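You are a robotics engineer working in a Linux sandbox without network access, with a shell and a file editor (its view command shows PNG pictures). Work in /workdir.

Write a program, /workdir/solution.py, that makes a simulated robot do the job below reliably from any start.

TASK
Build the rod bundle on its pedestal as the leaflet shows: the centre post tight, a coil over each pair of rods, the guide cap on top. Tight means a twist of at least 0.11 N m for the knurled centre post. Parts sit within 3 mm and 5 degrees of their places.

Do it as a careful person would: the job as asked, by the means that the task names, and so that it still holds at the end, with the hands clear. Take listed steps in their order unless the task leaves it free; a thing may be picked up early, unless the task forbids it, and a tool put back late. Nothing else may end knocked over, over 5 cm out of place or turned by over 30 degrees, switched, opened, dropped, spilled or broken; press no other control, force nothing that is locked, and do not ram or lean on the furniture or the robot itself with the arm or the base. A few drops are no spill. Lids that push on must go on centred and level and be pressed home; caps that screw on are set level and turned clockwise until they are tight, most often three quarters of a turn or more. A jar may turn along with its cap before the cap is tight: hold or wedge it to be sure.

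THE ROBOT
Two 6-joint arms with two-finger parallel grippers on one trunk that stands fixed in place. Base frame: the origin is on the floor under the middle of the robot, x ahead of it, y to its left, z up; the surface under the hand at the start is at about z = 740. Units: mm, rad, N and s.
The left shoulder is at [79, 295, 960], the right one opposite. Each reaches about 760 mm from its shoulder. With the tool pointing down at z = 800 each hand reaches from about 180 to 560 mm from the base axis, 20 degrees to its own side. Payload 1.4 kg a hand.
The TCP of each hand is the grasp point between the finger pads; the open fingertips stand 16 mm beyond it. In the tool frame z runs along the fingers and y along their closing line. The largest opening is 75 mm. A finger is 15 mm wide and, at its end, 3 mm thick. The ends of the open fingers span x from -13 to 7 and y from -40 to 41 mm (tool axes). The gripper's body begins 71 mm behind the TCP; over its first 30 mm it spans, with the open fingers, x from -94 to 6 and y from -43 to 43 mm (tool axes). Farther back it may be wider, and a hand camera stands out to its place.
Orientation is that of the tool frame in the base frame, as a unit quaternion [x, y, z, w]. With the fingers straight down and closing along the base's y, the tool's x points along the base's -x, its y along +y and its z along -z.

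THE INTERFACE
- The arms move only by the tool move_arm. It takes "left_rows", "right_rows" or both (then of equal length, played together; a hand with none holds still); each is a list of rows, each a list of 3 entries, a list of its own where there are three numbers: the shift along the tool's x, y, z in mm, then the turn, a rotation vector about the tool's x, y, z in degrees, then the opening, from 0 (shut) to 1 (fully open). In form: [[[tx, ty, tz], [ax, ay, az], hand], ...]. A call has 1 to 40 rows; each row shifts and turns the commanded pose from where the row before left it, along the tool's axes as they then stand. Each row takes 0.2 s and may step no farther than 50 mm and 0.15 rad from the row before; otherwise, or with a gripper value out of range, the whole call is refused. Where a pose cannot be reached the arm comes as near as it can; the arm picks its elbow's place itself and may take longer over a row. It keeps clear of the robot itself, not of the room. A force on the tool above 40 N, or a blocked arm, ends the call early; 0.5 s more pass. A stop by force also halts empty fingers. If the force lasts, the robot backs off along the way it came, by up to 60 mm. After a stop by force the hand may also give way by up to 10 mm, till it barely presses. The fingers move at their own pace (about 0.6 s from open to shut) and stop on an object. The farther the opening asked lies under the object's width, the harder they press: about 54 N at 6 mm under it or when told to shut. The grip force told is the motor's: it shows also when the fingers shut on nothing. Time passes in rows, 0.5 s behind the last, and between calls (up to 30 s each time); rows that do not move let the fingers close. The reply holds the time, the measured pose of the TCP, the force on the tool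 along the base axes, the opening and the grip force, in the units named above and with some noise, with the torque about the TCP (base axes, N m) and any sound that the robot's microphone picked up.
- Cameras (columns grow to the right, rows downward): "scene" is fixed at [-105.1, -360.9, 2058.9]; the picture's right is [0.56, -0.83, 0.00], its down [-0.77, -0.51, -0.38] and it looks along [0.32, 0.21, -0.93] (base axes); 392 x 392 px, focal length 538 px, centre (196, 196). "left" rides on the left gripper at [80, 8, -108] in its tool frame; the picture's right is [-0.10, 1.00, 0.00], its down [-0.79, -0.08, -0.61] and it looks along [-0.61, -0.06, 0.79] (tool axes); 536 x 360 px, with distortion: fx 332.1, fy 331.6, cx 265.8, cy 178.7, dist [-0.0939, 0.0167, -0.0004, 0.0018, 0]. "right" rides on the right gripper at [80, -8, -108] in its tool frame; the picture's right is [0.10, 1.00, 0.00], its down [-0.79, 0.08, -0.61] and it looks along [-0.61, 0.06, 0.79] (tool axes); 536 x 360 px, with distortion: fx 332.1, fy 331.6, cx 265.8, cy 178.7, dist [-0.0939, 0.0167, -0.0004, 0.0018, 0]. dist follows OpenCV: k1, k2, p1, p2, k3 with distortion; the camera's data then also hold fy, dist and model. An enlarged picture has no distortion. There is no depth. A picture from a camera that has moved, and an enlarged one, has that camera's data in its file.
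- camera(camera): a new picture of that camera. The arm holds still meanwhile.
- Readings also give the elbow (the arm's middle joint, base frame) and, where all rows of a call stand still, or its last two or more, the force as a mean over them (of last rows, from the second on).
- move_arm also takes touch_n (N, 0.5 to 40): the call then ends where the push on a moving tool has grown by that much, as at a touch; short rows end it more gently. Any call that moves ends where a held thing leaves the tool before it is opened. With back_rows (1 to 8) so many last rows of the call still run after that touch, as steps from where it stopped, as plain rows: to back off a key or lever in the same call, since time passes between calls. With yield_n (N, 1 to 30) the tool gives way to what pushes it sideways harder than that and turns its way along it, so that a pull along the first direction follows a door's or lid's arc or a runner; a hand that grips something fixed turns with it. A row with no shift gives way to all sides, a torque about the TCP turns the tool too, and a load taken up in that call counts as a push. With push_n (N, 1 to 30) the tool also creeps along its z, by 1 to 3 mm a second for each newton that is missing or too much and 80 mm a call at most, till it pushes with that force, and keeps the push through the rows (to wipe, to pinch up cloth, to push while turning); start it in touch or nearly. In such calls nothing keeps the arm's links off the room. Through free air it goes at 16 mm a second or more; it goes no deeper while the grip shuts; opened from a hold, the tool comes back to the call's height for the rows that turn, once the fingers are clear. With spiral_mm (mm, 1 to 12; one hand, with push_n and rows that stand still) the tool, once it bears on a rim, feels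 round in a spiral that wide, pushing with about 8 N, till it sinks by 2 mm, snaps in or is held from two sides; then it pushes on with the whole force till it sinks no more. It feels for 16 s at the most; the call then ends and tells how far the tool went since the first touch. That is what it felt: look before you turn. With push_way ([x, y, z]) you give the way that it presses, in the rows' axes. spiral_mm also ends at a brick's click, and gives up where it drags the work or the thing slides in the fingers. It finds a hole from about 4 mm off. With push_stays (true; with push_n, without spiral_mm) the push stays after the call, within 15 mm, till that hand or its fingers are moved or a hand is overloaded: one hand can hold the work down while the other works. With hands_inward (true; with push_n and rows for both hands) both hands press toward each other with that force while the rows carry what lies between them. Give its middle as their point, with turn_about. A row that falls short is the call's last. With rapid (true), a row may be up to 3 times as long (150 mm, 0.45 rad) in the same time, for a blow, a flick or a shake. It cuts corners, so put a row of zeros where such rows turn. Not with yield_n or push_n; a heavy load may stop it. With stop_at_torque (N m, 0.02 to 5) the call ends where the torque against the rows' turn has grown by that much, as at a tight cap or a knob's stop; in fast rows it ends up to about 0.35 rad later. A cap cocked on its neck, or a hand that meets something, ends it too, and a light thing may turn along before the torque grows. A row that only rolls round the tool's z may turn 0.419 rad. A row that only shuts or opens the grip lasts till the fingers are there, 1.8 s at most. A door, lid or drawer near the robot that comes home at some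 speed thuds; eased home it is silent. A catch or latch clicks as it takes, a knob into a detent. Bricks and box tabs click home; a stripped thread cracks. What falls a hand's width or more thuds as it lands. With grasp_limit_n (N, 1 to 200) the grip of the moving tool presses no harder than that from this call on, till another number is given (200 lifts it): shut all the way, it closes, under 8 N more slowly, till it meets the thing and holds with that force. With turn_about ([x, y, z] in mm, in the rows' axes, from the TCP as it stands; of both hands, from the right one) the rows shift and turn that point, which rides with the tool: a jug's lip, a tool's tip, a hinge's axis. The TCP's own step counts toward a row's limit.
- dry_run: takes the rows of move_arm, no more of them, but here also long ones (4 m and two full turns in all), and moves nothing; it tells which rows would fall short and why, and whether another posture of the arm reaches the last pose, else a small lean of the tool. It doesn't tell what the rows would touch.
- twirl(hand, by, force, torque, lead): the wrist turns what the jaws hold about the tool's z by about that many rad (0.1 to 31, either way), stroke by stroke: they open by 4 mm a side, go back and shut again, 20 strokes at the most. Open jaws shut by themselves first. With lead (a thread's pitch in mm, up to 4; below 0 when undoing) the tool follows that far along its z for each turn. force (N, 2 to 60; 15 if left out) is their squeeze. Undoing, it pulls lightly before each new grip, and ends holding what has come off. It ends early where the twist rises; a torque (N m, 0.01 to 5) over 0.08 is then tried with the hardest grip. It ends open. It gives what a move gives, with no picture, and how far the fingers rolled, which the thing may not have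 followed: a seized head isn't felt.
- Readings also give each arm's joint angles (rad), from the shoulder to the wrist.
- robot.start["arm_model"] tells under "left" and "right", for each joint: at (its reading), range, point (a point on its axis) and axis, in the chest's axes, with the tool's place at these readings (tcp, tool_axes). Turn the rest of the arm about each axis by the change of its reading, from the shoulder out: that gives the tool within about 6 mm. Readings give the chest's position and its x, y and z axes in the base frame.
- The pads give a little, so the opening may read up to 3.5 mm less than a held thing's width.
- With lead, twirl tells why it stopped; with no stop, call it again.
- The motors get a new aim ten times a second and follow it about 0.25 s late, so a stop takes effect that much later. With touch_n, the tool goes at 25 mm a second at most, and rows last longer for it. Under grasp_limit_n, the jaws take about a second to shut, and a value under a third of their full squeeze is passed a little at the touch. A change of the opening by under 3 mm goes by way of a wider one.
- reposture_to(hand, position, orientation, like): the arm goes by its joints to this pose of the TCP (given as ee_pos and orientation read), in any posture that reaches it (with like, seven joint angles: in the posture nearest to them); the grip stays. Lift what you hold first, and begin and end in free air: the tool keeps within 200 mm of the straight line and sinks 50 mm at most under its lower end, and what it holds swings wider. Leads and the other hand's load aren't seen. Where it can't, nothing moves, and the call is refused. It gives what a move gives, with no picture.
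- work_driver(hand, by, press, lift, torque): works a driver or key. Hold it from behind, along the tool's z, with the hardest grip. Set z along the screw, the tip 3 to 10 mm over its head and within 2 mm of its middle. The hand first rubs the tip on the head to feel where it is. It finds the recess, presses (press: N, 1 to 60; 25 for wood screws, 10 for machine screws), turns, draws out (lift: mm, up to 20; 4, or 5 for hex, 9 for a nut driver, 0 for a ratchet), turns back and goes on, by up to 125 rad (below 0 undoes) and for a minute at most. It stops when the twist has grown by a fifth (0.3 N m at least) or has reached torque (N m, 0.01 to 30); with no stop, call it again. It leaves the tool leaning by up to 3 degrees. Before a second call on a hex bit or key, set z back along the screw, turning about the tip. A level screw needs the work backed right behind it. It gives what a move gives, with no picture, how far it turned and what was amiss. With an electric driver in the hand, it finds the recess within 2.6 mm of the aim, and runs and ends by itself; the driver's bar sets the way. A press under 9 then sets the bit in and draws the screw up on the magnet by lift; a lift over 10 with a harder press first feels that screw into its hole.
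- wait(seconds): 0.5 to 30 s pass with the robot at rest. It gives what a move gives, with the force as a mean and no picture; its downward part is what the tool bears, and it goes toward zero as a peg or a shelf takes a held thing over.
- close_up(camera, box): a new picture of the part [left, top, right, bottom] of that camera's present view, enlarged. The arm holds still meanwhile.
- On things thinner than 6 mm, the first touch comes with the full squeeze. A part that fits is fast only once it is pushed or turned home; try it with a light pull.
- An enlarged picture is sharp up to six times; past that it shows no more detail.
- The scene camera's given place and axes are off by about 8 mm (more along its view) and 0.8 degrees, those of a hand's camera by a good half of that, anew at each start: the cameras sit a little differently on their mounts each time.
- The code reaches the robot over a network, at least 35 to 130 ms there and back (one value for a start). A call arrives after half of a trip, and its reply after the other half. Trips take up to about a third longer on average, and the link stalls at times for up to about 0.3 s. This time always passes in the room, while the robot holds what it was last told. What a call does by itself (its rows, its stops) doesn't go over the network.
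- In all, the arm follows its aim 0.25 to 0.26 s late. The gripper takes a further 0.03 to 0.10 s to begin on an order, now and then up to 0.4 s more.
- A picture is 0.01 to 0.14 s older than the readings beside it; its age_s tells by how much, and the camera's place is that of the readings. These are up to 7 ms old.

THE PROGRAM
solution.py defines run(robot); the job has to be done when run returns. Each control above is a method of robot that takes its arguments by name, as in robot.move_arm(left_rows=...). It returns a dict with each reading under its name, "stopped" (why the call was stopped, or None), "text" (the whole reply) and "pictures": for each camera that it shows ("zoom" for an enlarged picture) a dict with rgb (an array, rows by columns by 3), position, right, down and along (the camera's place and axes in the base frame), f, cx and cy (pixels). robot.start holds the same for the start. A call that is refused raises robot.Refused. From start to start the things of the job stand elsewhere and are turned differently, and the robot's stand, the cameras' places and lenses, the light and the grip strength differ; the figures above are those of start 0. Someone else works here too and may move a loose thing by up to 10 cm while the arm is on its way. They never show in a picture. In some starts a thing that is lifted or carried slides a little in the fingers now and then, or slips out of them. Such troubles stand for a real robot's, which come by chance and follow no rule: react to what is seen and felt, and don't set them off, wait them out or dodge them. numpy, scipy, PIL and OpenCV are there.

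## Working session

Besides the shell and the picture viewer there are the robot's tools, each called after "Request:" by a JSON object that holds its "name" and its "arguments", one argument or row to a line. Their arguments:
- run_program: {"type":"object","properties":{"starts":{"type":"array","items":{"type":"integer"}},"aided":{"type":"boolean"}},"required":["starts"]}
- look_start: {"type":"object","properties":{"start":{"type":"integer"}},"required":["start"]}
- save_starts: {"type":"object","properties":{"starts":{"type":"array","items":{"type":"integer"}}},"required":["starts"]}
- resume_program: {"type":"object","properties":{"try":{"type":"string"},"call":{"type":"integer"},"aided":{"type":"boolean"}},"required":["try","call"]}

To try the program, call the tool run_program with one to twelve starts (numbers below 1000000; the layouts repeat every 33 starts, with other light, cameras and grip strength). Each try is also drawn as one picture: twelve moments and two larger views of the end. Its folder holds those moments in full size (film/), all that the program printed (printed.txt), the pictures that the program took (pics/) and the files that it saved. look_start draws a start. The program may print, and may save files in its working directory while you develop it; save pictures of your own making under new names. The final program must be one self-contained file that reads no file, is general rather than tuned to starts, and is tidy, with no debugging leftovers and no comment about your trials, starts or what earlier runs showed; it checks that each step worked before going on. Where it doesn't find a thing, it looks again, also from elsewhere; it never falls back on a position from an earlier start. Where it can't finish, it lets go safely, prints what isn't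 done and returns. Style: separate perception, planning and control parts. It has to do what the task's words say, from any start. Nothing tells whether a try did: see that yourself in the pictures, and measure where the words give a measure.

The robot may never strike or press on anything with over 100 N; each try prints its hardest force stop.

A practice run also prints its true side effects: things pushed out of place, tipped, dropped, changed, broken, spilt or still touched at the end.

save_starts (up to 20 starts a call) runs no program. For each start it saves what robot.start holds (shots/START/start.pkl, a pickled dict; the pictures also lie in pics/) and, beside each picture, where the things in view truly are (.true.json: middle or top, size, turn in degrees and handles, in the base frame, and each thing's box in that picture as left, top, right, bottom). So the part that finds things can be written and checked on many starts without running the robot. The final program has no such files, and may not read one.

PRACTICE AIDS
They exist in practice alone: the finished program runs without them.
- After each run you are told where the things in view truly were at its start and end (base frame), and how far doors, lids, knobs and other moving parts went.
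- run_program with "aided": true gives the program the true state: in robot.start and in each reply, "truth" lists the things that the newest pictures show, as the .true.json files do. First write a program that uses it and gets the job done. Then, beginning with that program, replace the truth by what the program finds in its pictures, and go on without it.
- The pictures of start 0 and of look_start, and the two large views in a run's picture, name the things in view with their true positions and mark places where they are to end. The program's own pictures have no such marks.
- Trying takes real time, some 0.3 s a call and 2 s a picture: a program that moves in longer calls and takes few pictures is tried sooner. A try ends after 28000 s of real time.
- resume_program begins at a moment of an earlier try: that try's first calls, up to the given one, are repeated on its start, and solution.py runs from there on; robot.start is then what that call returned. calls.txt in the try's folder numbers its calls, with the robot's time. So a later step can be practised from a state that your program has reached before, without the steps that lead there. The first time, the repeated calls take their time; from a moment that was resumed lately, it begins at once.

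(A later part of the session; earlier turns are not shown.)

```bash
cd /workdir; cat src/b_shapes.py
```

```text
# =====================================================================================
# Models of the things
# =====================================================================================
# An edge sample is a row of nine numbers: the point, the outward normal of the plane through the
# edge and the eye, and the way the colour changes outward (zero where any change will do).
ANY, BRIGHTER = np.zeros(3), np.ones(3) / 3
LESS_RED, LESS_BLUE, LESS_CREAM = np.array([(-0.7, 0.7, 0), (0.6, 0.6, -0.75), (-0.5, 0.2, 0.25)])


def edge_samples(P, tangent, outward, eye, change):
    normal = unit(np.cross(tangent, P - eye))
    normal *= np.where((normal * outward).sum(-1) < 0, -1, 1)[:, None]
    return np.c_[P, normal, np.tile(change, (len(P), 1))]


def circle(radius, centre, count):
    a = (np.arange(count) + 0.5) * 2 * np.pi / count
    return np.c_[np.cos(a), np.sin(a), 0 * a] * radius + centre


def ring_edge(radius, centre, count, eye, change=ANY, outward=None):
    radial = circle(1, (0, 0, 0), count)
    return edge_samples(radial * radius + centre, np.cross(UP, radial),
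                        radial if outward is None else outward, eye, change)


def line_edge(a, b, outward, count, eye, change=ANY):
    return edge_samples(np.linspace(a, b, count + 2)[1:-1], np.subtract(b, a), np.array(outward), eye, change)


def flank_edges(cone, eye, count, change=ANY, centre=(0, 0, 0)):
    """The two outlines of a cone (r0, z0, r1, z1) along z."""
    r0, z0, r1, z1 = cone
    x, y, z = eye - centre
    cosine = (r0 + (r1 - r0) / (z1 - z0) * (z - z0)) / (np.hypot(x, y) + 1e-9)
    edges = [np.zeros((0, 9))]
    for side in (1, -1) if abs(cosine) < 0.95 else ():
        a = np.arctan2(y, x) + side * np.arccos(cosine)
        out = np.array([np.cos(a), np.sin(a), 0])
        edges.append(line_edge(out * r0 + UP * z0 + centre, out * r1 + UP * z1 + centre, out, count, eye, change))
    return np.vstack(edges)


def box_edges(centre, half, eye, count, change):
    """The outline of a box."""
    edges = []
    for along, (u, v) in enumerate(((1, 2), (0, 2), (0, 1))):
        for a, b in ((1, 1), (1, -1), (-1, 1), (-1, -1)):
            out = a * np.eye(3)[u] + b * np.eye(3)[v]
            middle, reach = centre + out * half, np.eye(3)[along] * half
            if ((eye - middle)[u] * a > 0) != ((eye - middle)[v] * b > 0):
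                edges.append(line_edge(middle - reach, middle + reach, out, count, eye, change))
    return np.vstack(edges)


def joined_distance(*outside):
    """Signed distance to the common part of solids whose faces meet squarely."""
    return np.sqrt(sum(np.maximum(gap, 0) ** 2 for gap in outside)) + np.minimum(np.maximum.reduce(outside), 0)


def box_distance(P, centre, half):
    return joined_distance(*np.moveaxis(abs(P - centre) - half, -1, 0))


def box_corners(centre, half):
    return np.stack(grid(*[(-1, 1)] * 3), -1) * half + centre


def resting(yaws, tilts=(0,), headings=(0,)):
    yaw, tilt, heading = grid(yaws, tilts, headings)
    return turn("z", heading * DEG) @ turn("y", tilt * DEG) @ turn("z", yaw * DEG)


def all_ways(yaws=(0,), steepest=180, step=15):
    """Postures with the axis in every direction, about evenly apart."""
    counts = {tilt: 1 + int(360 / step * np.sin(tilt * DEG)) for tilt in range(0, steepest + 1, step)}
    return np.vstack([resting(yaws, (tilt,), np.arange(count) * 360 / count) for tilt, count in counts.items()])


# The holes for the rods, pair by pair, and the middles of the pairs.
PAIR_RADIUS, PAIR_HALF = 28.37, 9.77
QUARTERS = turn("z", np.arange(4) * np.pi / 2)
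HOLES = apply(QUARTERS, [(PAIR_RADIUS, -PAIR_HALF, 0), (PAIR_RADIUS, PAIR_HALF, 0)]).reshape(8, 3)


PAD = np.array([1.0, 0.0, 8.0])   # the middle of the finger pads in the tool's frame
TIP = np.array([1.6, 0.0, 14.0])  # the same for the ends of the fingers


@dataclass(frozen=True)
class Grip:
    """A way to hold a thing: the pads at a height on its axis, the hand at any of these angles to it."""

    height: float
    width: float
    cost: float = 0.0
    spins: range = range(0, 360, 15)
    pitches: range = range(-30, 91, 10)
    depth: float = 8.0  # how far the fingertips reach past the axis
    lying: float = 0.0  # degrees by which all this is turned about the thing's x

    def frames(self):
        """Poses of the tool in the thing's frame."""
        spin, pitch = grid(self.spins, self.pitches)
        return (turn("x", self.lying * DEG) @ rise(self.height) @ hand_down(spin * DEG, pitch * DEG)
                @ shift((-PAD[0], 0, self.depth - 16)))


class Shape:
    """A kind of thing in its own frame.  By default it is a stack of cones along z."""

    name = colour = ""
    count = 1
    cones = rims = ()
    postures = resting((0,))      # how it is mostly found
    upsets = np.zeros((0, 4, 4))  # how else it may come to rest on the table
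    any_postures = all_ways()
    spins = (0,)                  # turns about z that the outline doesn't tell apart
    blur = 0.05                   # how far its edges may lie from the model's
    weight = 0.0                  # in N
    peck = (4.0, 3.0)             # how deep and how hard it is tried against its seat, in mm and N
    grips = ()
    alike = resting((0,))         # turns that leave it the same
    foot = np.zeros(3)            # the middle of its underside
    play = (0.3, 0.3)             # how far it may be off its seat, in mm and degrees along each axis
    limits = None                 # for a loose fit, the shift and the turn past which it is pushed into place

    def __init__(self):
        self.all_postures = np.vstack([self.postures, self.upsets])
        self.pieces = self.convex_pieces()
        self.corners = np.vstack(self.pieces)
        self.middle = (self.corners.min(0) + self.corners.max(0)) / 2
        self.size = 2 * distance(self.corners, self.middle).max()

    def convex_pieces(self):
        return [np.vstack([circle(r0, UP * z0, 24), circle(r1, UP * z1, 24)]) for r0, z0, r1, z1 in self.cones]

    def standing(self, posture, floor):
        """The pose in this posture that has its middle over the origin and its lowest point at floor."""
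        T = posture @ shift(-self.middle)
        return rise(floor - apply(T, self.corners)[:, 2].min()) @ T

    def coloured(self, T):
        """The convex pieces that show the colour, for the thing at pose T."""
        return [apply(T, piece) for piece in self.pieces]

    def spheres(self, T):
        """Small spheres over the surface, for the thing at pose T."""
        points = np.vstack([circle(np.interp(z, (z0, z1), (r0, r1)), UP * z, int(4 + r0 / 1.5))
                            for r0, z0, r1, z1 in self.cones for z in np.linspace(z0, z1, int(2 + (z1 - z0) / 9))])
        return np.c_[apply(T, points), np.full(len(points), 0.5)]

    def distance(self, P):
        r, z = np.sqrt(P[..., 0] ** 2 + P[..., 1] ** 2), P[..., 2]
        return np.min([joined_distance(r - (r0 if r0 == r1 else np.interp(z, (z0, z1), (r0, r1))),
                                       np.maximum(z0 - z, z - z1))
                       for r0, z0, r1, z1 in self.cones], axis=0)

    def edges(self, eye):
        edges = [ring_edge(r, UP * z, int(16 + 1.5 * r), eye) for r, z in self.rims]
        edges += [flank_edges(cone, eye, int((cone[3] - cone[1]) / 3)) for cone in self.cones]
        return np.vstack(edges)


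class Pedestal(Shape):
    """Origin in the middle of the plate's top."""

    name, colour = "pedestal", "cream"
    RADIUS, PLATE, HEIGHT, STEM = 81.4, 8.0, 32.0, 62.0
    SOCKET, SOCKET_HEIGHT, BORE, SCREW, SCREW_AT = 24.05, 10.0, 15.45, 3.9, 55.9
    cones = ((RADIUS, -PLATE, RADIUS, 0),)
    spins = range(-45, 45, 15)

    def convex_pieces(self):
        return super().convex_pieces() + [circle(self.STEM, -UP * self.HEIGHT, 12)]

    def socket(self):
        return UP * self.SOCKET_HEIGHT / 2, np.array([self.SOCKET, self.SOCKET, self.SOCKET_HEIGHT / 2])

    def distance(self, P):
        stem = joined_distance(np.hypot(P[..., 0], P[..., 1]) - self.STEM, P[..., 2])
        socket = np.maximum(box_distance(P, *self.socket()), self.BORE - abs(P[..., :2]).max(-1))
        return np.min([super().distance(P), stem, socket], axis=0)

    def edges(self, eye):
        top = ring_edge(self.RADIUS, (0, 0, 0), 100, eye)
        under = ring_edge(self.RADIUS, -UP * self.PLATE, 100, eye)
        facing = (top[:, :3] * (eye - top[:, :3])).sum(1) > 0
        edges = [top[~facing], under[facing], box_edges(*self.socket(), eye, 10, BRIGHTER)]
        for Q in QUARTERS:
            edges.append(ring_edge(self.SCREW, Q[:3, 0] * self.SCREW_AT, 12, eye, BRIGHTER))
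            edges.append(line_edge(*apply(Q, [(self.BORE, -self.BORE, 0), (self.BORE, self.BORE, 0)]),
                                   -Q[:3, 0], 6, eye, BRIGHTER))
        return np.vstack(edges)


class Rack(Shape):
    """The block that the rods stand in; origin in the middle of its top."""

    name, colour = "rack", "cream"
    HALF = np.array([42.0, 78.0, 9.0])
    TOP, DEPTH = TABLE_Z + 26, 16.0
    PLACES = np.stack(grid((-22.0, 22.0), (-57.0, -19.0, 19.0, 57.0), (0.0,)), -1)

    def border(self, gap):
        """Points along the sides of the top, so far outside them."""
        x, y = self.HALF[:2] + gap
        return np.vstack([np.stack(grid((-x, x), np.linspace(-66, 66, 7), (0,)), -1),
                          np.stack(grid(np.linspace(-33, 33, 5), (-y, y), (0,)), -1)])

    def convex_pieces(self):
        return [box_corners(-UP * self.HALF, self.HALF)]

    def distance(self, P):
        depth = (self.TOP - TABLE_Z) / 2
        return box_distance(P, -UP * depth, np.r_[self.HALF[:2], depth])

    def edges(self, eye):
        return box_edges(-UP * self.HALF, self.HALF, eye, 16, LESS_CREAM)


class Leaflet(Shape):
    """The leaning sheet with the room under it; origin in the middle of its lower edge."""

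    name, colour = "leaflet", "white"
    WIDTH, LENGTH, FOOT, SLOPE = 420.0, 308.0, 175.0, unit((0.5, 0, 0.866))

    def sheet(self, across, up):
        return np.outer(across, (0, 1, 0)) + np.outer(up, self.SLOPE)

    def convex_pieces(self):
        sheet = self.sheet(*grid((-self.WIDTH / 2, self.WIDTH / 2), (0, self.LENGTH)))
        return [sheet, box_corners((self.FOOT / 2, 0, 2), np.array([self.FOOT / 2, self.WIDTH / 2, 2]))]

    def distance(self, P):
        return joined_distance(P @ np.cross(self.SLOPE, (0, 1, 0)), abs(P[..., 1]) - self.WIDTH / 2,
                               P[..., 2] - self.LENGTH * self.SLOPE[2], P[..., 0] - 200)


class Collar(Shape):
    """Origin in the middle of the disc's top.  The square foot counts as round."""

    name, colour = "collar", "white"
    DISC, FOOT, HUB, STUD, HOLE, DEPTH = 24.0, 9.0, 20.0, 32.0, 5.0, 20.0
    cones = ((14, -DISC - FOOT, 14, -DISC), (44, -DISC, 44, 0), (12, 0, 12, HUB), (4, HUB, 4, STUD))
    rims = ((44, 0), (44, -DISC), (12, HUB), (3, STUD))
    postures = np.vstack([resting((0,)), resting((0,), (15,), range(0, 360, 60))])
    upsets = resting((0,), (90, 144), range(0, 360, 20))
    spins = range(-45, 45, 9)
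    weight, play = 4.5, ((0.4, 0.4, 0.3), (0.2, 0.2, 2))
    grips, alike, foot = (Grip(13, 24),), QUARTERS, -UP * (DISC + FOOT)

    def coloured(self, T):
        """Only what faces upward looks white; the rest mirrors the table."""
        return [piece[piece[:, 2] > piece[:, 2].mean()] for piece in super().coloured(T)]

    def edges(self, eye):
        return np.vstack([super().edges(eye)] + [ring_edge(self.HOLE, c, 12, eye, BRIGHTER) for c in HOLES])


class Cap(Shape):
    """Origin in the middle of the disc's top."""

    name, colour = "cap", "black"
    DISC, HOLE = 8.0, 5.0
    cones = ((39, -DISC, 39, 0), (7, 0, 7, 9.5), (12, 9.5, 12, 24.5), (12, 24.5, 10.5, 26))
    rims = ((39, 0), (39, -DISC), (12, 9.5), (10.5, 26))
    postures = np.vstack([resting((0,)), resting((0,), (10,), range(0, 360, 90))])
    upsets = resting((0,), (137, 180), range(0, 360, 20))
    spins = range(-45, 45, 9)
    weight, play, limits = 1.0, ((1.8, 1.8, 0.5), (1, 1, 2)), (1.9, 4.5 * DEG)
    grips, alike, foot = (Grip(16, 24),), QUARTERS, -UP * DISC

    def edges(self, eye):
        return np.vstack([super().edges(eye)] + [ring_edge(self.HOLE, c, 12, eye) for c in HOLES])


class Post(Shape):
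    """Origin in the middle of the underside."""

    name, colour = "post", "brass"
    LENGTH, THREAD, LEAD = 64.0, 5.0, 1.25
    LOOSE = 38.0  # an opening at which the fingers swing freely round it
    cones = ((11, 0, 11, 26), (11, 26, 5, 30), (5, 30, 5, 61), (8, 61, 8, LENGTH))
    rims = ((11, 0), (11, 26), (8, 61), (8, LENGTH - 0.7))
    postures = np.vstack([resting((0,)), resting((0,), (60, 94), range(0, 360, 15))])
    weight, play = 1.0, ((0.4, 0.4, 1.5), 0.5)
    grips, alike = (Grip(17, 22), Grip(14, 22, 1, depth=5), Grip(45, 10, 3)), resting(range(0, 360, 15))


class Rod(Shape):
    """Origin in the middle of the lower end; the blue nose is at the top."""

    name, colour, count = "rod", "blue", 8
    RADIUS, LENGTH, NOSE, TAPER, TIP = 3.7, 120.0, 100.0, 113.0, 1.5
    BLUE = 109.0  # the middle of the nose
    cones = ((RADIUS, 0, RADIUS, TAPER), (RADIUS, TAPER, TIP, LENGTH))
    blur = 0.15
    weight, play = 0.5, (0.4, (1.2, 1.2, 0.1))
    # The lower it is held, the more the hand leans, or the rod's upper part would stand before the fingers.
    grips = tuple(Grip(height, 7.4, (100 - height) / 60, pitches=range(least, 91, 10))
                  for height, least in ((100, -10), (88, 0), (76, 10), (64, 20), (52, 30)))
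    # A rod on the table is taken with the very corners of the fingertips.
    grips += tuple(Grip(height, 7.4, 2, (0 if pitch > 0 else 180,), (pitch,),
                        (1.3 - (4.7 if pitch % 180 < 90 else 6) * abs(np.cos(pitch * DEG))) / abs(np.sin(pitch * DEG)))
                   for height in (15, 40, 64, 82, 100)
                   for pitch in (-116, -103, -90, -80, -70, -60, -50, 64, 72, 80, 90, 103, 116, 130))
    alike = resting(range(0, 360, 15))

    def edges(self, eye):
        count = 4 + int(60 * min(angle_between(-eye, UP * self.NOSE - eye), 0.5))
        return np.vstack([flank_edges((self.RADIUS, 0, self.RADIUS, self.NOSE), eye, count),
                          flank_edges((self.RADIUS, self.NOSE, self.RADIUS, self.TAPER), eye, 5, LESS_BLUE),
                          flank_edges((self.RADIUS, self.TAPER, self.TIP, self.LENGTH), eye, 4, LESS_BLUE),
                          ring_edge(self.TIP, UP * self.LENGTH, 12, eye, LESS_BLUE, UP),
                          ring_edge(self.RADIUS, UP * self.NOSE, 20, eye, LESS_BLUE, -UP),
                          ring_edge(self.RADIUS, (0, 0, 0), 24, eye)])


class Coil(Shape):
    """A flat tube along z, wide along y; origin in its middle."""

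    name, colour, count = "coil", "copper", 4
    OUTER, INNER, HALF, ROUNDING, TAPE = 9.75, 6.0, 17.0, 1.8, 2.0
    postures = np.vstack([resting(range(0, 180, 12)), resting((0,), (90,), range(0, 180, 12))])
    upsets = resting((45, 90, 135), (90,), range(0, 180, 15))
    any_postures = all_ways(range(0, 180, 20), 90)
    blur, peck = 0.2, (7.0, 1.0)
    grips = tuple(Grip(height, width, cost, spins, range(-180, 180, 10), depth)
                  for width, spins in ((39, range(0, 360, 180)), (19.5, range(90, 360, 180)))
                  for height, depth, cost in ((7, 8, 0), (0, 5, 1), (-7, 8, 1)))
    grips += tuple(Grip(height, 2 * 17, 2, (0, 180), range(-180, 180, 15), 5, 90) for height in (-8, 0, 8))
    weight, play, limits = 0.5, ((1.5, 1.5, 0.5), (0.7, 0.7, 5)), (2.35, 2.9 * DEG)
    alike, foot = resting((0, 180), (0, 180)), -UP * HALF

    def outline(self, radius, z):
        ring = circle(radius, UP * z, 24)
        return ring + np.outer(np.sign(ring[:, 1]), (0, PAIR_HALF, 0))

    def convex_pieces(self):
        return [np.vstack([self.outline(self.OUTER, z) for z in (-self.HALF, self.HALF)])]

    def spheres(self, T):
        points = np.vstack([self.outline(self.OUTER, z)[::2] for z in np.linspace(-self.HALF, self.HALF, 4)])
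        return np.c_[apply(T, points), np.full(len(points), 0.5)]

    def distance(self, P):
        r = np.hypot(P[..., 0], np.maximum(abs(P[..., 1]) - PAIR_HALF, 0))
        solid = joined_distance(r - self.OUTER + self.ROUNDING, abs(P[..., 2]) - self.HALF + self.ROUNDING)
        return np.maximum(solid - self.ROUNDING, self.INNER - r)

    def rounded_rim(self, side, eye):
        """The outline of the rim at one end, where it is one."""
        radius, z, edges = self.OUTER - self.ROUNDING, side * (self.HALF - self.ROUNDING), []
        for way in (1, -1):
            end = ring_edge(radius, (0, way * PAIR_HALF, z), 28, eye, LESS_RED)
            flat = line_edge((way * radius, -PAIR_HALF, z), (way * radius, PAIR_HALF, z), (way, 0, 0), 8, eye, LESS_RED)
            edges += [end[way * end[:, 1] > PAIR_HALF], flat[abs(flat[:, 1]) > self.TAPE]]
        edges = np.vstack(edges)
        edges[:, :3] += self.ROUNDING * edges[:, 3:6]
        return edges[side * edges[:, 5] > 0]

    def edges(self, eye):
        edges, x = [], np.sign(eye[0]) * self.OUTER
        straight = self.HALF - self.ROUNDING
        for side in (1, -1):
            flanks = flank_edges((self.OUTER, -straight, self.OUTER, straight), eye, 10, LESS_RED,
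                                 (0, side * PAIR_HALF, 0))
            edges += [self.rounded_rim(side, eye), flanks[side * flanks[:, 1] > PAIR_HALF]]
            if abs(unit(eye - (x, 0, 0))[0]) > 0.3:
                edges.append(line_edge((x, side * self.TAPE, -straight), (x, side * self.TAPE, straight),
                                       (0, -side, 0), 8, eye, LESS_RED))
        return np.vstack(edges)


class Fingertips(Shape):
    """The outlines of the two finger ends as the hand's own camera sees them, in the tool's frame."""

    def __init__(self, opening):
        self.opening = opening
        super().__init__()

    def convex_pieces(self):
        return [box_corners(UP * 8, (6, self.opening / 2, 8))]

    def distance(self, P):
        return np.ones(P.shape[:-1])

    def edges(self, eye):
        (z0, back0, front0, thick0), (z1, back1, front1, thick1) = Gripper.CUTS[:2]
        edges = []
        for side in (1, -1):
            pad = side * self.opening / 2
            tip = (front0, pad + side * thick0, z0)
            x0, x1 = (back0, back1) if side * (pad - eye[1]) > 0 else (front0, front1)
            edges += [line_edge((front0, pad, z0), tip, UP, 4, eye, BRIGHTER),
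                      line_edge(tip, (front1, pad + side * thick1, z1), (0, side, 0), 10, eye, BRIGHTER),
                      line_edge((x0, pad, z0), (x1, pad, z1), (0, -side, 0), 10, eye, BRIGHTER)]
        return np.vstack(edges)


PEDESTAL, RACK, LEAFLET = Pedestal(), Rack(), Leaflet()
COLLAR, POST, ROD, COIL, CAP = Collar(), Post(), Rod(), Coil(), Cap()


@dataclass(eq=False)
class Thing:
    """One thing with its pose, the covariance of a twist of that pose, and how well it matched a picture."""

    shape: Shape
    pose: np.ndarray
    cov: np.ndarray = None
    score: float = 0.0       # the share of its edges that were found
    found: int = 0           # their number
    fitted: bool = False     # it is in its place for good
    inspected: bool = False  # it has been seen from close by

    @property
    def middle(self):
        return apply(self.pose, self.shape.middle)

    @property
    def tilt(self):
        return angle_between(self.pose[:3, 2], UP)

    @property
    def top(self):
        return apply(self.pose, UP * self.shape.corners[:, 2].max())

    def pieces(self):
        return [apply(self.pose, piece) for piece in self.shape.pieces]

    def distance(self, P):
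        return self.shape.distance(apply(inverse(self.pose), P))
```

```bash
cd /workdir; sed -n 1,380p src/f_planning.py
```

```text
# =====================================================================================
# Planning
# =====================================================================================
class Setback(Exception):
    """A step didn't go as planned; it may be tried again."""


class Scene:
    """What is known to be in the way."""

    SHELF = np.array([0.0, 0.0, 826.0]), np.array([165.0, 440.0, 36.0])  # the plate that the arms stand on
    MOUNT = (60.0, 300.0), 68.0, 1010.0  # the left arm's foot on it: place, radius, top
    FAR = 40.0  # greater gaps than this aren't told apart
    CELLS = np.stack(grid(np.arange(190, 720, 20.0), np.arange(-590, 591, 20.0), [TABLE_Z + 4]), -1)

    def __init__(self):
        self.things = []
        self.bounds = np.array([(-np.inf, -np.inf), (np.inf, np.inf)])
        self.spots = np.zeros((0, 4))
        self.berth = 0.0  # how much more room than usual is left around the robot's body
        self.gone = []  # things that weren't there at a closer look
        self.chances = np.ones(len(self.CELLS))  # how likely a missing part is to lie at each cell of the table

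    def loose(self, shape):
        return [thing for thing in self.things if thing.shape is shape and not thing.fitted]

    def fitted(self, shape):
        return [thing for thing in self.things if thing.shape is shape and thing.fitted]

    @property
    def bases(self):
        """The things whose poses are so well known that a camera's pose may be taken from them."""
        return [thing for thing in self.fitted(PEDESTAL) + self.fitted(COLLAR) if thing.score]

    def all_but(self, thing):
        return [other for other in self.things if other is not thing]

    def missing(self, shape):
        return shape.count - sum(thing.shape is shape for thing in self.things)

    def rods_in(self, rack):
        return [rod for rod in self.loose(ROD) if rack.shape is RACK and rack.distance(apply(rod.pose, 8 * UP)) < 0]

    def holder(self, part):
        """The rack for a rod that stands in it, else the part itself."""
        return next((rack for rack in self.loose(RACK) if part in self.rods_in(rack)), part)

    def places_taken(self, rack):
        feet = [apply(inverse(rack.pose), rod.pose[:3, 3]) for rod in self.rods_in(rack)]
        return RACK.PLACES[np.array([np.argmin(distance(RACK.PLACES, foot)) for foot in feet], int)]

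    def move_rack(self, rack, seen):
        """Takes over a new fit of the rack; the rods in it go along."""
        for rod, moved in zip(self.rods_in(rack), racked_rods(seen, self.places_taken(rack))):
            rod.pose, rod.cov, rod.inspected = moved.pose, moved.cov, True
        rack.pose, rack.cov = seen.pose, seen.cov

    def lose(self, thing):
        """It is no longer known where a thing lies, but it is likely to be near where it was."""
        self.things = self.all_but(thing)
        self.chances = 1 + 100 * np.exp(-(distance(self.CELLS[:, :2], thing.middle[:2]) / 110) ** 2)

    def forget(self, thing):
        """A close look has shown that a thing isn't there."""
        self.gone.append(thing)
        self.lose(thing)

    def distrust(self, thing):
        """A thing wasn't seen as expected.  It is to be inspected anew; the second time, it is forgotten."""
        for other in [thing, *self.rods_in(self.holder(thing))]:
            other.inspected = False
        if self.letdowns(thing):
            self.lose(thing)
        self.gone.append(replace(thing))

    def letdowns(self, thing):
        """How often a closer look has found no such thing at this place."""
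        return sum(old.shape is thing.shape and distance(old.middle, thing.middle) < 20 for old in self.gone)

    def is_covered(self, part):
        """Whether a part lies so far under the pedestal's plate that it can't be lifted."""
        P = apply(inverse(self.fitted(PEDESTAL)[0].pose), part.shape.spheres(part.pose)[:, :3])
        return P[:, 2].max() < 0 and np.hypot(P[:, 0], P[:, 1]).min() < PEDESTAL.RADIUS - 8

    def floors(self, shape=None, point=None):
        """Heights of what a thing may lie on: the table or a board, and the tops of what stands near a point."""
        floors = [TABLE_Z + 4]
        for thing in self.things if shape else ():
            if distance(point[:2], thing.pose[:2, 3]) < thing.shape.size / 2 and thing.shape is not shape:
                if thing.shape in (PEDESTAL, RACK, COLLAR):
                    floors.append(thing.pose[2, 3])
                elif thing.shape is ROD and shape is CAP:
                    floors.append(thing.top[2])
        return sorted({2.0 * round(floor / 2) for floor in floors})

    def on_table(self, P):
        """Whether points lie on that part of the table which the arms can reach."""
        inside = np.all((P[..., :2] > self.bounds[0] + (5, 50)) & (P[..., :2] < self.bounds[1] - 20), -1)
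        return inside & (distance(abs(P[..., :2]), self.MOUNT[0]) < 720)

    def body_distance(self, P):
        """Distance to the room that the robot keeps free around itself."""
        (x, y), radius, top = self.MOUNT
        feet = joined_distance(np.hypot(P[:, 0] - x, abs(P[:, 1]) - y) - radius, P[:, 2] - top)
        return np.minimum(box_distance(P, *self.SHELF) - 8, feet) - self.berth

    def gap_to_things(self, spheres, ignore=()):
        """The least gap to anything but the table, for each set of spheres (..., n, 4).  Its sides count as walls."""
        centres, radii = spheres.reshape(-1, 4)[:, :3], spheres[..., 3].ravel()
        low, high = np.array(centres.T - radii, order="C"), np.array(centres.T + radii, order="C")
        gaps = np.minimum(np.minimum(self.bounds[1, 1] - high[1], low[1] - self.bounds[0, 1]), self.FAR)
        solids = [(apply(thing.pose, thing.shape.corners), thing.distance)
                  for thing in self.things if thing not in ignore]
        for corners, gap in solids + [(box_corners(self.SHELF[0], self.SHELF[1] + (8, 8, 150)), self.body_distance)]:
            near = np.flatnonzero(low[2] < corners[:, 2].max() + self.FAR)
            for axis in (1, 0):
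                near = near[(low[axis, near] < corners[:, axis].max() + self.FAR)
                            & (high[axis, near] > corners[:, axis].min() - self.FAR)]
            if len(near):
                gaps[near] = np.minimum(gaps[near], gap(centres[near]) - radii[near])
        return gaps.reshape(spheres.shape[:-1]).min(-1)

    def gaps_at(self, P, ignore=()):
        """The same for each of some points."""
        return self.gap_to_things(np.concatenate([P, 0 * P[..., :1]], -1)[..., None, :], ignore)

    def sight_gaps(self, eyes, P, ignore=()):
        """How near the line of sight from each eye to each point passes by things."""
        P = np.array(P)[:, None]
        return self.gaps_at(P + unit(eyes[:, None, None] - P) * np.arange(20, 130, 6)[:, None], ignore).min(-1)

    def singled_out(self, view, part):
        """The view, with the fitted things that could be taken for a part counted as hidden."""
        alike = [other for other in self.fitted(part.shape) if other is not part]
        return view.without([piece for other in alike for piece in other.pieces()], 1) if alike else view

    def unhidden(self, view, target=None):
        """The view, with the things that may stand in front of a target, or of the table, counted as hidden."""
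        reach, height = (distance(view.eye, target.middle), target.middle[2]) if target else (np.inf, TABLE_Z)
        return view.without([piece for thing in self.things if thing is not target
                             for piece in thing.pieces()
                             if distance(view.eye, piece).min() < reach and piece[:, 2].max() > height + 1
                             and apply(inverse(view.camera), piece)[:, 2].min() > 20])


def gap_to_table(spheres):
    """The big spheres also keep over the flat things that lie on the table."""
    radii = spheres[..., 3]
    return (spheres[..., 2] - TABLE_Z - radii - np.where(radii > 10, 15, 0)).min(-1)


def carried(T, spheres):
    """Spheres (n, 4) at each of the poses T."""
    centres = apply(T, spheres[:, :3])
    return np.concatenate([centres, np.broadcast_to(spheres[:, 3:], centres.shape[:-1] + (1,))], -1)


def hand_spheres(arm, q, opening, load=None):
    """Spheres for the hand, the forearm and a load (a thing in the tool's frame) at joint angles q."""
    spheres = arm.gripper.spheres(opening)
    if load is not None:
        spheres = np.vstack([spheres, load.shape.spheres(load.pose)])
    return np.concatenate([carried(arm.kinematics.tool(q), spheres), arm_spheres(arm.kinematics, q)], -2)


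def hand_clearance(scene, arm, q, opening=0.0):
    """The room that a hand has on its way.  It keeps well over the table, where things may have been moved."""
    spheres = hand_spheres(arm, q, max(opening, arm.opening, arm.width), arm.held)
    return np.minimum(scene.gap_to_things(spheres), 0.3 * gap_to_table(spheres))


def height_to_clear(scene, arm, opening):
    """How far a hand has to rise to be free of things, also while its fingers go to another opening."""
    heights = np.arange(0, 131, 10.0)
    q = arm.kinematics.joints(rise(heights) @ arm.tool)
    gaps = np.min([scene.gap_to_things(hand_spheres(arm, q, wide, arm.held))
                   for wide in np.linspace(arm.width, opening, 5)], axis=0)
    in_reach = np.cumprod((arm.kinematics.margin(q) > 0.03) | (heights == 0))
    return heights[np.argmax(np.where(in_reach, np.minimum(gaps, 3), -np.inf))]


def joint_line(kinematics, a, b, step, angle=0.13):
    """Joint angles from a to b, so dense that the tool shifts by at most step and turns by at most angle."""
    tools = kinematics.ideal_tool(np.linspace(a, b, 9))
    moves = untwist(inverse(tools[:-1]) @ tools[1:])
    need = 8 * max(distance(moves[:, :3], 0).max() / step, distance(moves[:, 3:], 0).max() / angle)
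    return np.linspace(a, b, int(need) + 2)[1:]


def elbow_line(a, b):
    """Joint angles from a to b, the denser the straighter the elbow: if that is quick there, the hand strays far."""
    return np.linspace(a, b, int(abs(1 / a[2] - 1 / b[2]) / 0.1) + 2)[1:]


def tool_line(kinematics, a, b, step):
    """Joint angles that take the tool straight from pose a to pose b."""
    move = untwist(inverse(a) @ b)
    count = int(max(np.linalg.norm(move[:3]) / step, np.linalg.norm(move[3:]) / 0.1)) + 1
    return kinematics.joints(a @ twist(np.outer(np.arange(1, count + 1) / count, move)))


def plan_route(scene, arm, goal, wanted=18.0):
    """Corners of a free route in joint space.  At each end it may go up, or first sideways and then up."""
    kinematics = arm.kinematics

    def gaps(q):
        return hand_clearance(scene, arm, q)

    def exits(q, floor):
        """Ways out of one end, as (length, joint angles along the way)."""
        tool, found = kinematics.tool(q), []
        for aside in np.vstack([np.zeros(3), circle(65, (0, 0, 0), 8)]):
            moved = shift(aside) @ tool
            path = np.vstack([q, tool_line(kinematics, tool, moved, 9),
                              tool_line(kinematics, moved, rise(199.0) @ moved, 12.5)])
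            good = np.cumprod((kinematics.margin(path) > min(0.03, kinematics.margin(q))) & (gaps(path) > floor)).sum()
            for up in (0, 2, 4, 6, 9, 12, 16):
                if len(path) - 16 + up <= good:
                    found.append((1.5 * np.linalg.norm(aside) + 12.5 * up, path[:len(path) - 16 + up]))
        return found or [(0.0, q[None])]

    ends = [min(wanted, gap) for gap in gaps(np.array([arm.joints, goal]))]

    def shortfall(a, b, step):
        path = joint_line(kinematics, a, b, step, step / 120)
        places = kinematics.tool(path)[:, :3, 3]
        need = np.min([gap - 1.5 + 0.15 * distance(places, kinematics.tool(q)[:3, 3])
                       for gap, q in zip(ends, (arm.joints, goal))], axis=0)
        return (np.minimum(need, wanted) - gaps(path)).max()

    if shortfall(arm.joints, goal, 10) <= 0:
        return [goal[None]]
    outs, ins = exits(arm.joints, ends[0] - 2.5), exits(goal, ends[1] - 2.5)
    pairs = sorted(((a + b, out, into) for a, out in outs for b, into in ins), key=lambda pair: pair[0])
    best = (np.inf, None)
    for via in ([], [arm.raised((arm.joints[0] + goal[0]) / 2)]):
        for _, out, into in pairs[:40] + pairs[40::max(1, len(pairs) // 80)]:
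            corners = [out[-1], *via, into[-1]]
            if max(shortfall(a, b, 35) for a, b in zip(corners, corners[1:])) < best[0]:
                lack = max(shortfall(a, b, 10) for a, b in zip(corners, corners[1:]))
                best = min(best, (lack, [out, *[q[None] for q in via], into[-1:], into[::-1]]), key=lambda b: b[0])
                if lack <= 0:
                    return best[1]
    if best[0] > wanted - 6:
        raise Setback("no free route")
    return best[1]


def paced(scene, arm, path):
    """A path with shorter steps where it comes near things, as the arm strays from it at speed."""
    gaps = scene.gap_to_things(hand_spheres(arm, np.array(path), max(arm.opening, arm.width), arm.held))
    steps = np.interp([gaps[i:i + 3].min() for i in range(len(path) - 1)], (10, 28), (16, 50))
    return np.vstack([joint_line(arm.kinematics, a, b, step, step / 300) for a, b, step in zip(path, path[1:], steps)])


def viewpoints(scene, arm, point, ranges, gap=25.0):
    """Joint angles from which the hand's camera sees a point past the fingers, and the ways it then looks."""
    kinematics = arm.kinematics
    heading = np.arctan2(*(point - kinematics.base)[1::-1])
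    yaw, pitch, across, up, reach = grid(np.arange(-75, 76, 25), np.arange(-30, 41, 14), (-0.25, 0, 0.25),
                                         (-0.12, -0.3), ranges)
    hands = hand_down(heading + yaw * DEG, pitch * DEG)
    seen = apply(arm.mount, unit(np.c_[across, up, 1 + 0 * up]) * reach[:, None])
    tools = pose(hands[:, :3, :3], point - np.einsum("nij,nj->ni", hands[:, :3, :3], seen))
    q = kinematics.joints(tools)
    good = np.flatnonzero(kinematics.margin(q) > 0.12)
    eyes = (tools[good] @ arm.mount)[:, :3, 3]
    sight = np.linspace(eyes, point, 16, axis=1)[:, :-3]
    open_view = scene.gaps_at(sight, [thing for thing in scene.things if thing.shape is not LEAFLET]).min(1) > 5
    good, eyes = good[open_view], eyes[open_view]
    free = np.concatenate([hand_clearance(scene, arm, part, Gripper.FULL) > gap for part in np.array_split(q[good], 8)])
    return q[good[free]], unit(point - eyes[free])


def spread_out(q, count):
    """So many of these joint angles, as unlike as can be, in the order of the wrist's roll."""
    if not len(q):
        return q
    scaled = q / (q.std(0) + 0.1)
    chosen = [int(np.argmax(distance(scaled, scaled.mean(0))))]
    while len(chosen) < min(count, len(q)):
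        chosen.append(int(np.argmax(distance(scaled[:, None], scaled[chosen]).min(1))))
    return q[sorted(chosen, key=lambda i: q[i, 5])]


LIFT = 45.0    # the hand comes down on a part from this height, and lifts it as far
HOVER = 22.0   # the gap under a part when it is lined up with its seat
RELEASE = 6.0  # how much wider than a part the fingers open to let it go
STROKE_STEP = 7  # degrees between the poses of a stroke
RELAY = 3.0    # the cost of setting a part down on its way
RUN_UP = 7.0   # how far before a part the fingers come down to push it
DRAW = 90.0    # how far a rod is drawn out from under something


@dataclass(eq=False)
class Seat:
    """Where a part is to go: a place in the frame of a base, or of the world where there is no base."""

    shape: Shape
    base: Thing
    place: np.ndarray
    entry: float = 0.0   # how far above the place the part first meets what it goes into or onto
    drops: tuple = (0,)  # how far it may be left to slide home by itself
    rods: tuple = ()     # the rods that it slides over
    part: Thing = None

    @property
    def pose(self):
        return self.place if self.base is None else self.base.pose @ self.place

    @property
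    def mouth(self):
        """Where the middle of the part's underside is when it first meets the seat."""
        return apply(self.pose, self.shape.foot + UP * self.entry)

    def height(self, part):
        """How far the underside of a part is above where it is to be."""
        return (apply(part.pose, self.shape.foot) - apply(self.pose, self.shape.foot))[2]

    def depth(self, part):
        """How far a part has gone in."""
        return self.entry - self.height(part)

    def stops(self, part, height):
        """Whether a part has stayed plainly above a height."""
        return self.height(part) > height + min(0.4 * (self.entry - height), 9)

    @property
    def inside(self):
        """The depth at which a part has found the seat.  On the table, it only has to come down."""
        return 5.0 if self.entry else -3.0

    @property
    def offset(self):
        """How far the part lies aside, along the seat's axes."""
        return apply(inverse(self.pose), self.part.pose[:3, 3]) * (1, 1, 0)

    @property
    def skew(self):
        """How far the part is turned about the upright."""
        return untwist(inverse(self.pose) @ self.part.pose)[5]

    @property
    def measured(self):
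        """Whether the part has been seen in the seat, and sharply enough to tell how it sits."""
        return self.part.score > 0 and (self.shape is not COIL or self.part.cov[5, 5] < (0.75 * DEG) ** 2)

    def doubt(self):
        """Forgets how the part was seen to sit."""
        self.part.pose = self.pose if self.shape.limits else self.part.pose
        self.part.cov, self.part.score = spread(self.pose, *self.shape.play, self.pose), 0.0

    def clear_height(self, drop):
        """How far above its place at the seat the hand goes when it has let go."""
        return max(self.entry + HOVER + 3, drop + LIFT)


def plan_seats(scene, arms, shape):
    """The seats for the parts of one kind, in the order in which they are best filled."""
    pedestal, socket = scene.fitted(PEDESTAL)[0], rise(PEDESTAL.SOCKET_HEIGHT + COLLAR.DISC)
    if shape is COLLAR:
        return [Seat(COLLAR, pedestal, socket, COLLAR.FOOT)]
    collar, rods = scene.fitted(COLLAR)[0], scene.fitted(ROD)
    if shape is POST:
        return [Seat(POST, collar, rise(COLLAR.HUB + POST.THREAD), COLLAR.STUD - COLLAR.HUB - POST.THREAD)]
    if shape is ROD:
        stock = np.mean([rod.middle for rod in scene.loose(ROD) or [collar]], axis=0)
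        shoulder = min((arm.kinematics.base for arm in arms), key=lambda base: distance(base, stock))
        seats = [Seat(ROD, collar, shift(hole - UP * COLLAR.DEPTH), COLLAR.DEPTH, (0, 8)) for hole in HOLES]
        return sorted(seats, key=lambda seat: -distance(seat.pose[:3, 3], shoulder))
    # The collar has some play in its socket, so the loose parts go by the middle of that play.
    square = inverse(collar.pose) @ pedestal.pose @ socket
    tips, top = ROD.LENGTH - COLLAR.DEPTH, COLLAR.HUB + POST.LENGTH
    if shape is CAP:
        return [Seat(CAP, collar, square @ rise(top + CAP.DISC), tips - top, rods=rods)]
    seats = [Seat(COIL, collar, square @ Q @ shift((PAIR_RADIUS, 0, COIL.HALF)), tips, range(0, 73, 8))
             for Q in QUARTERS]
    for seat in seats:
```

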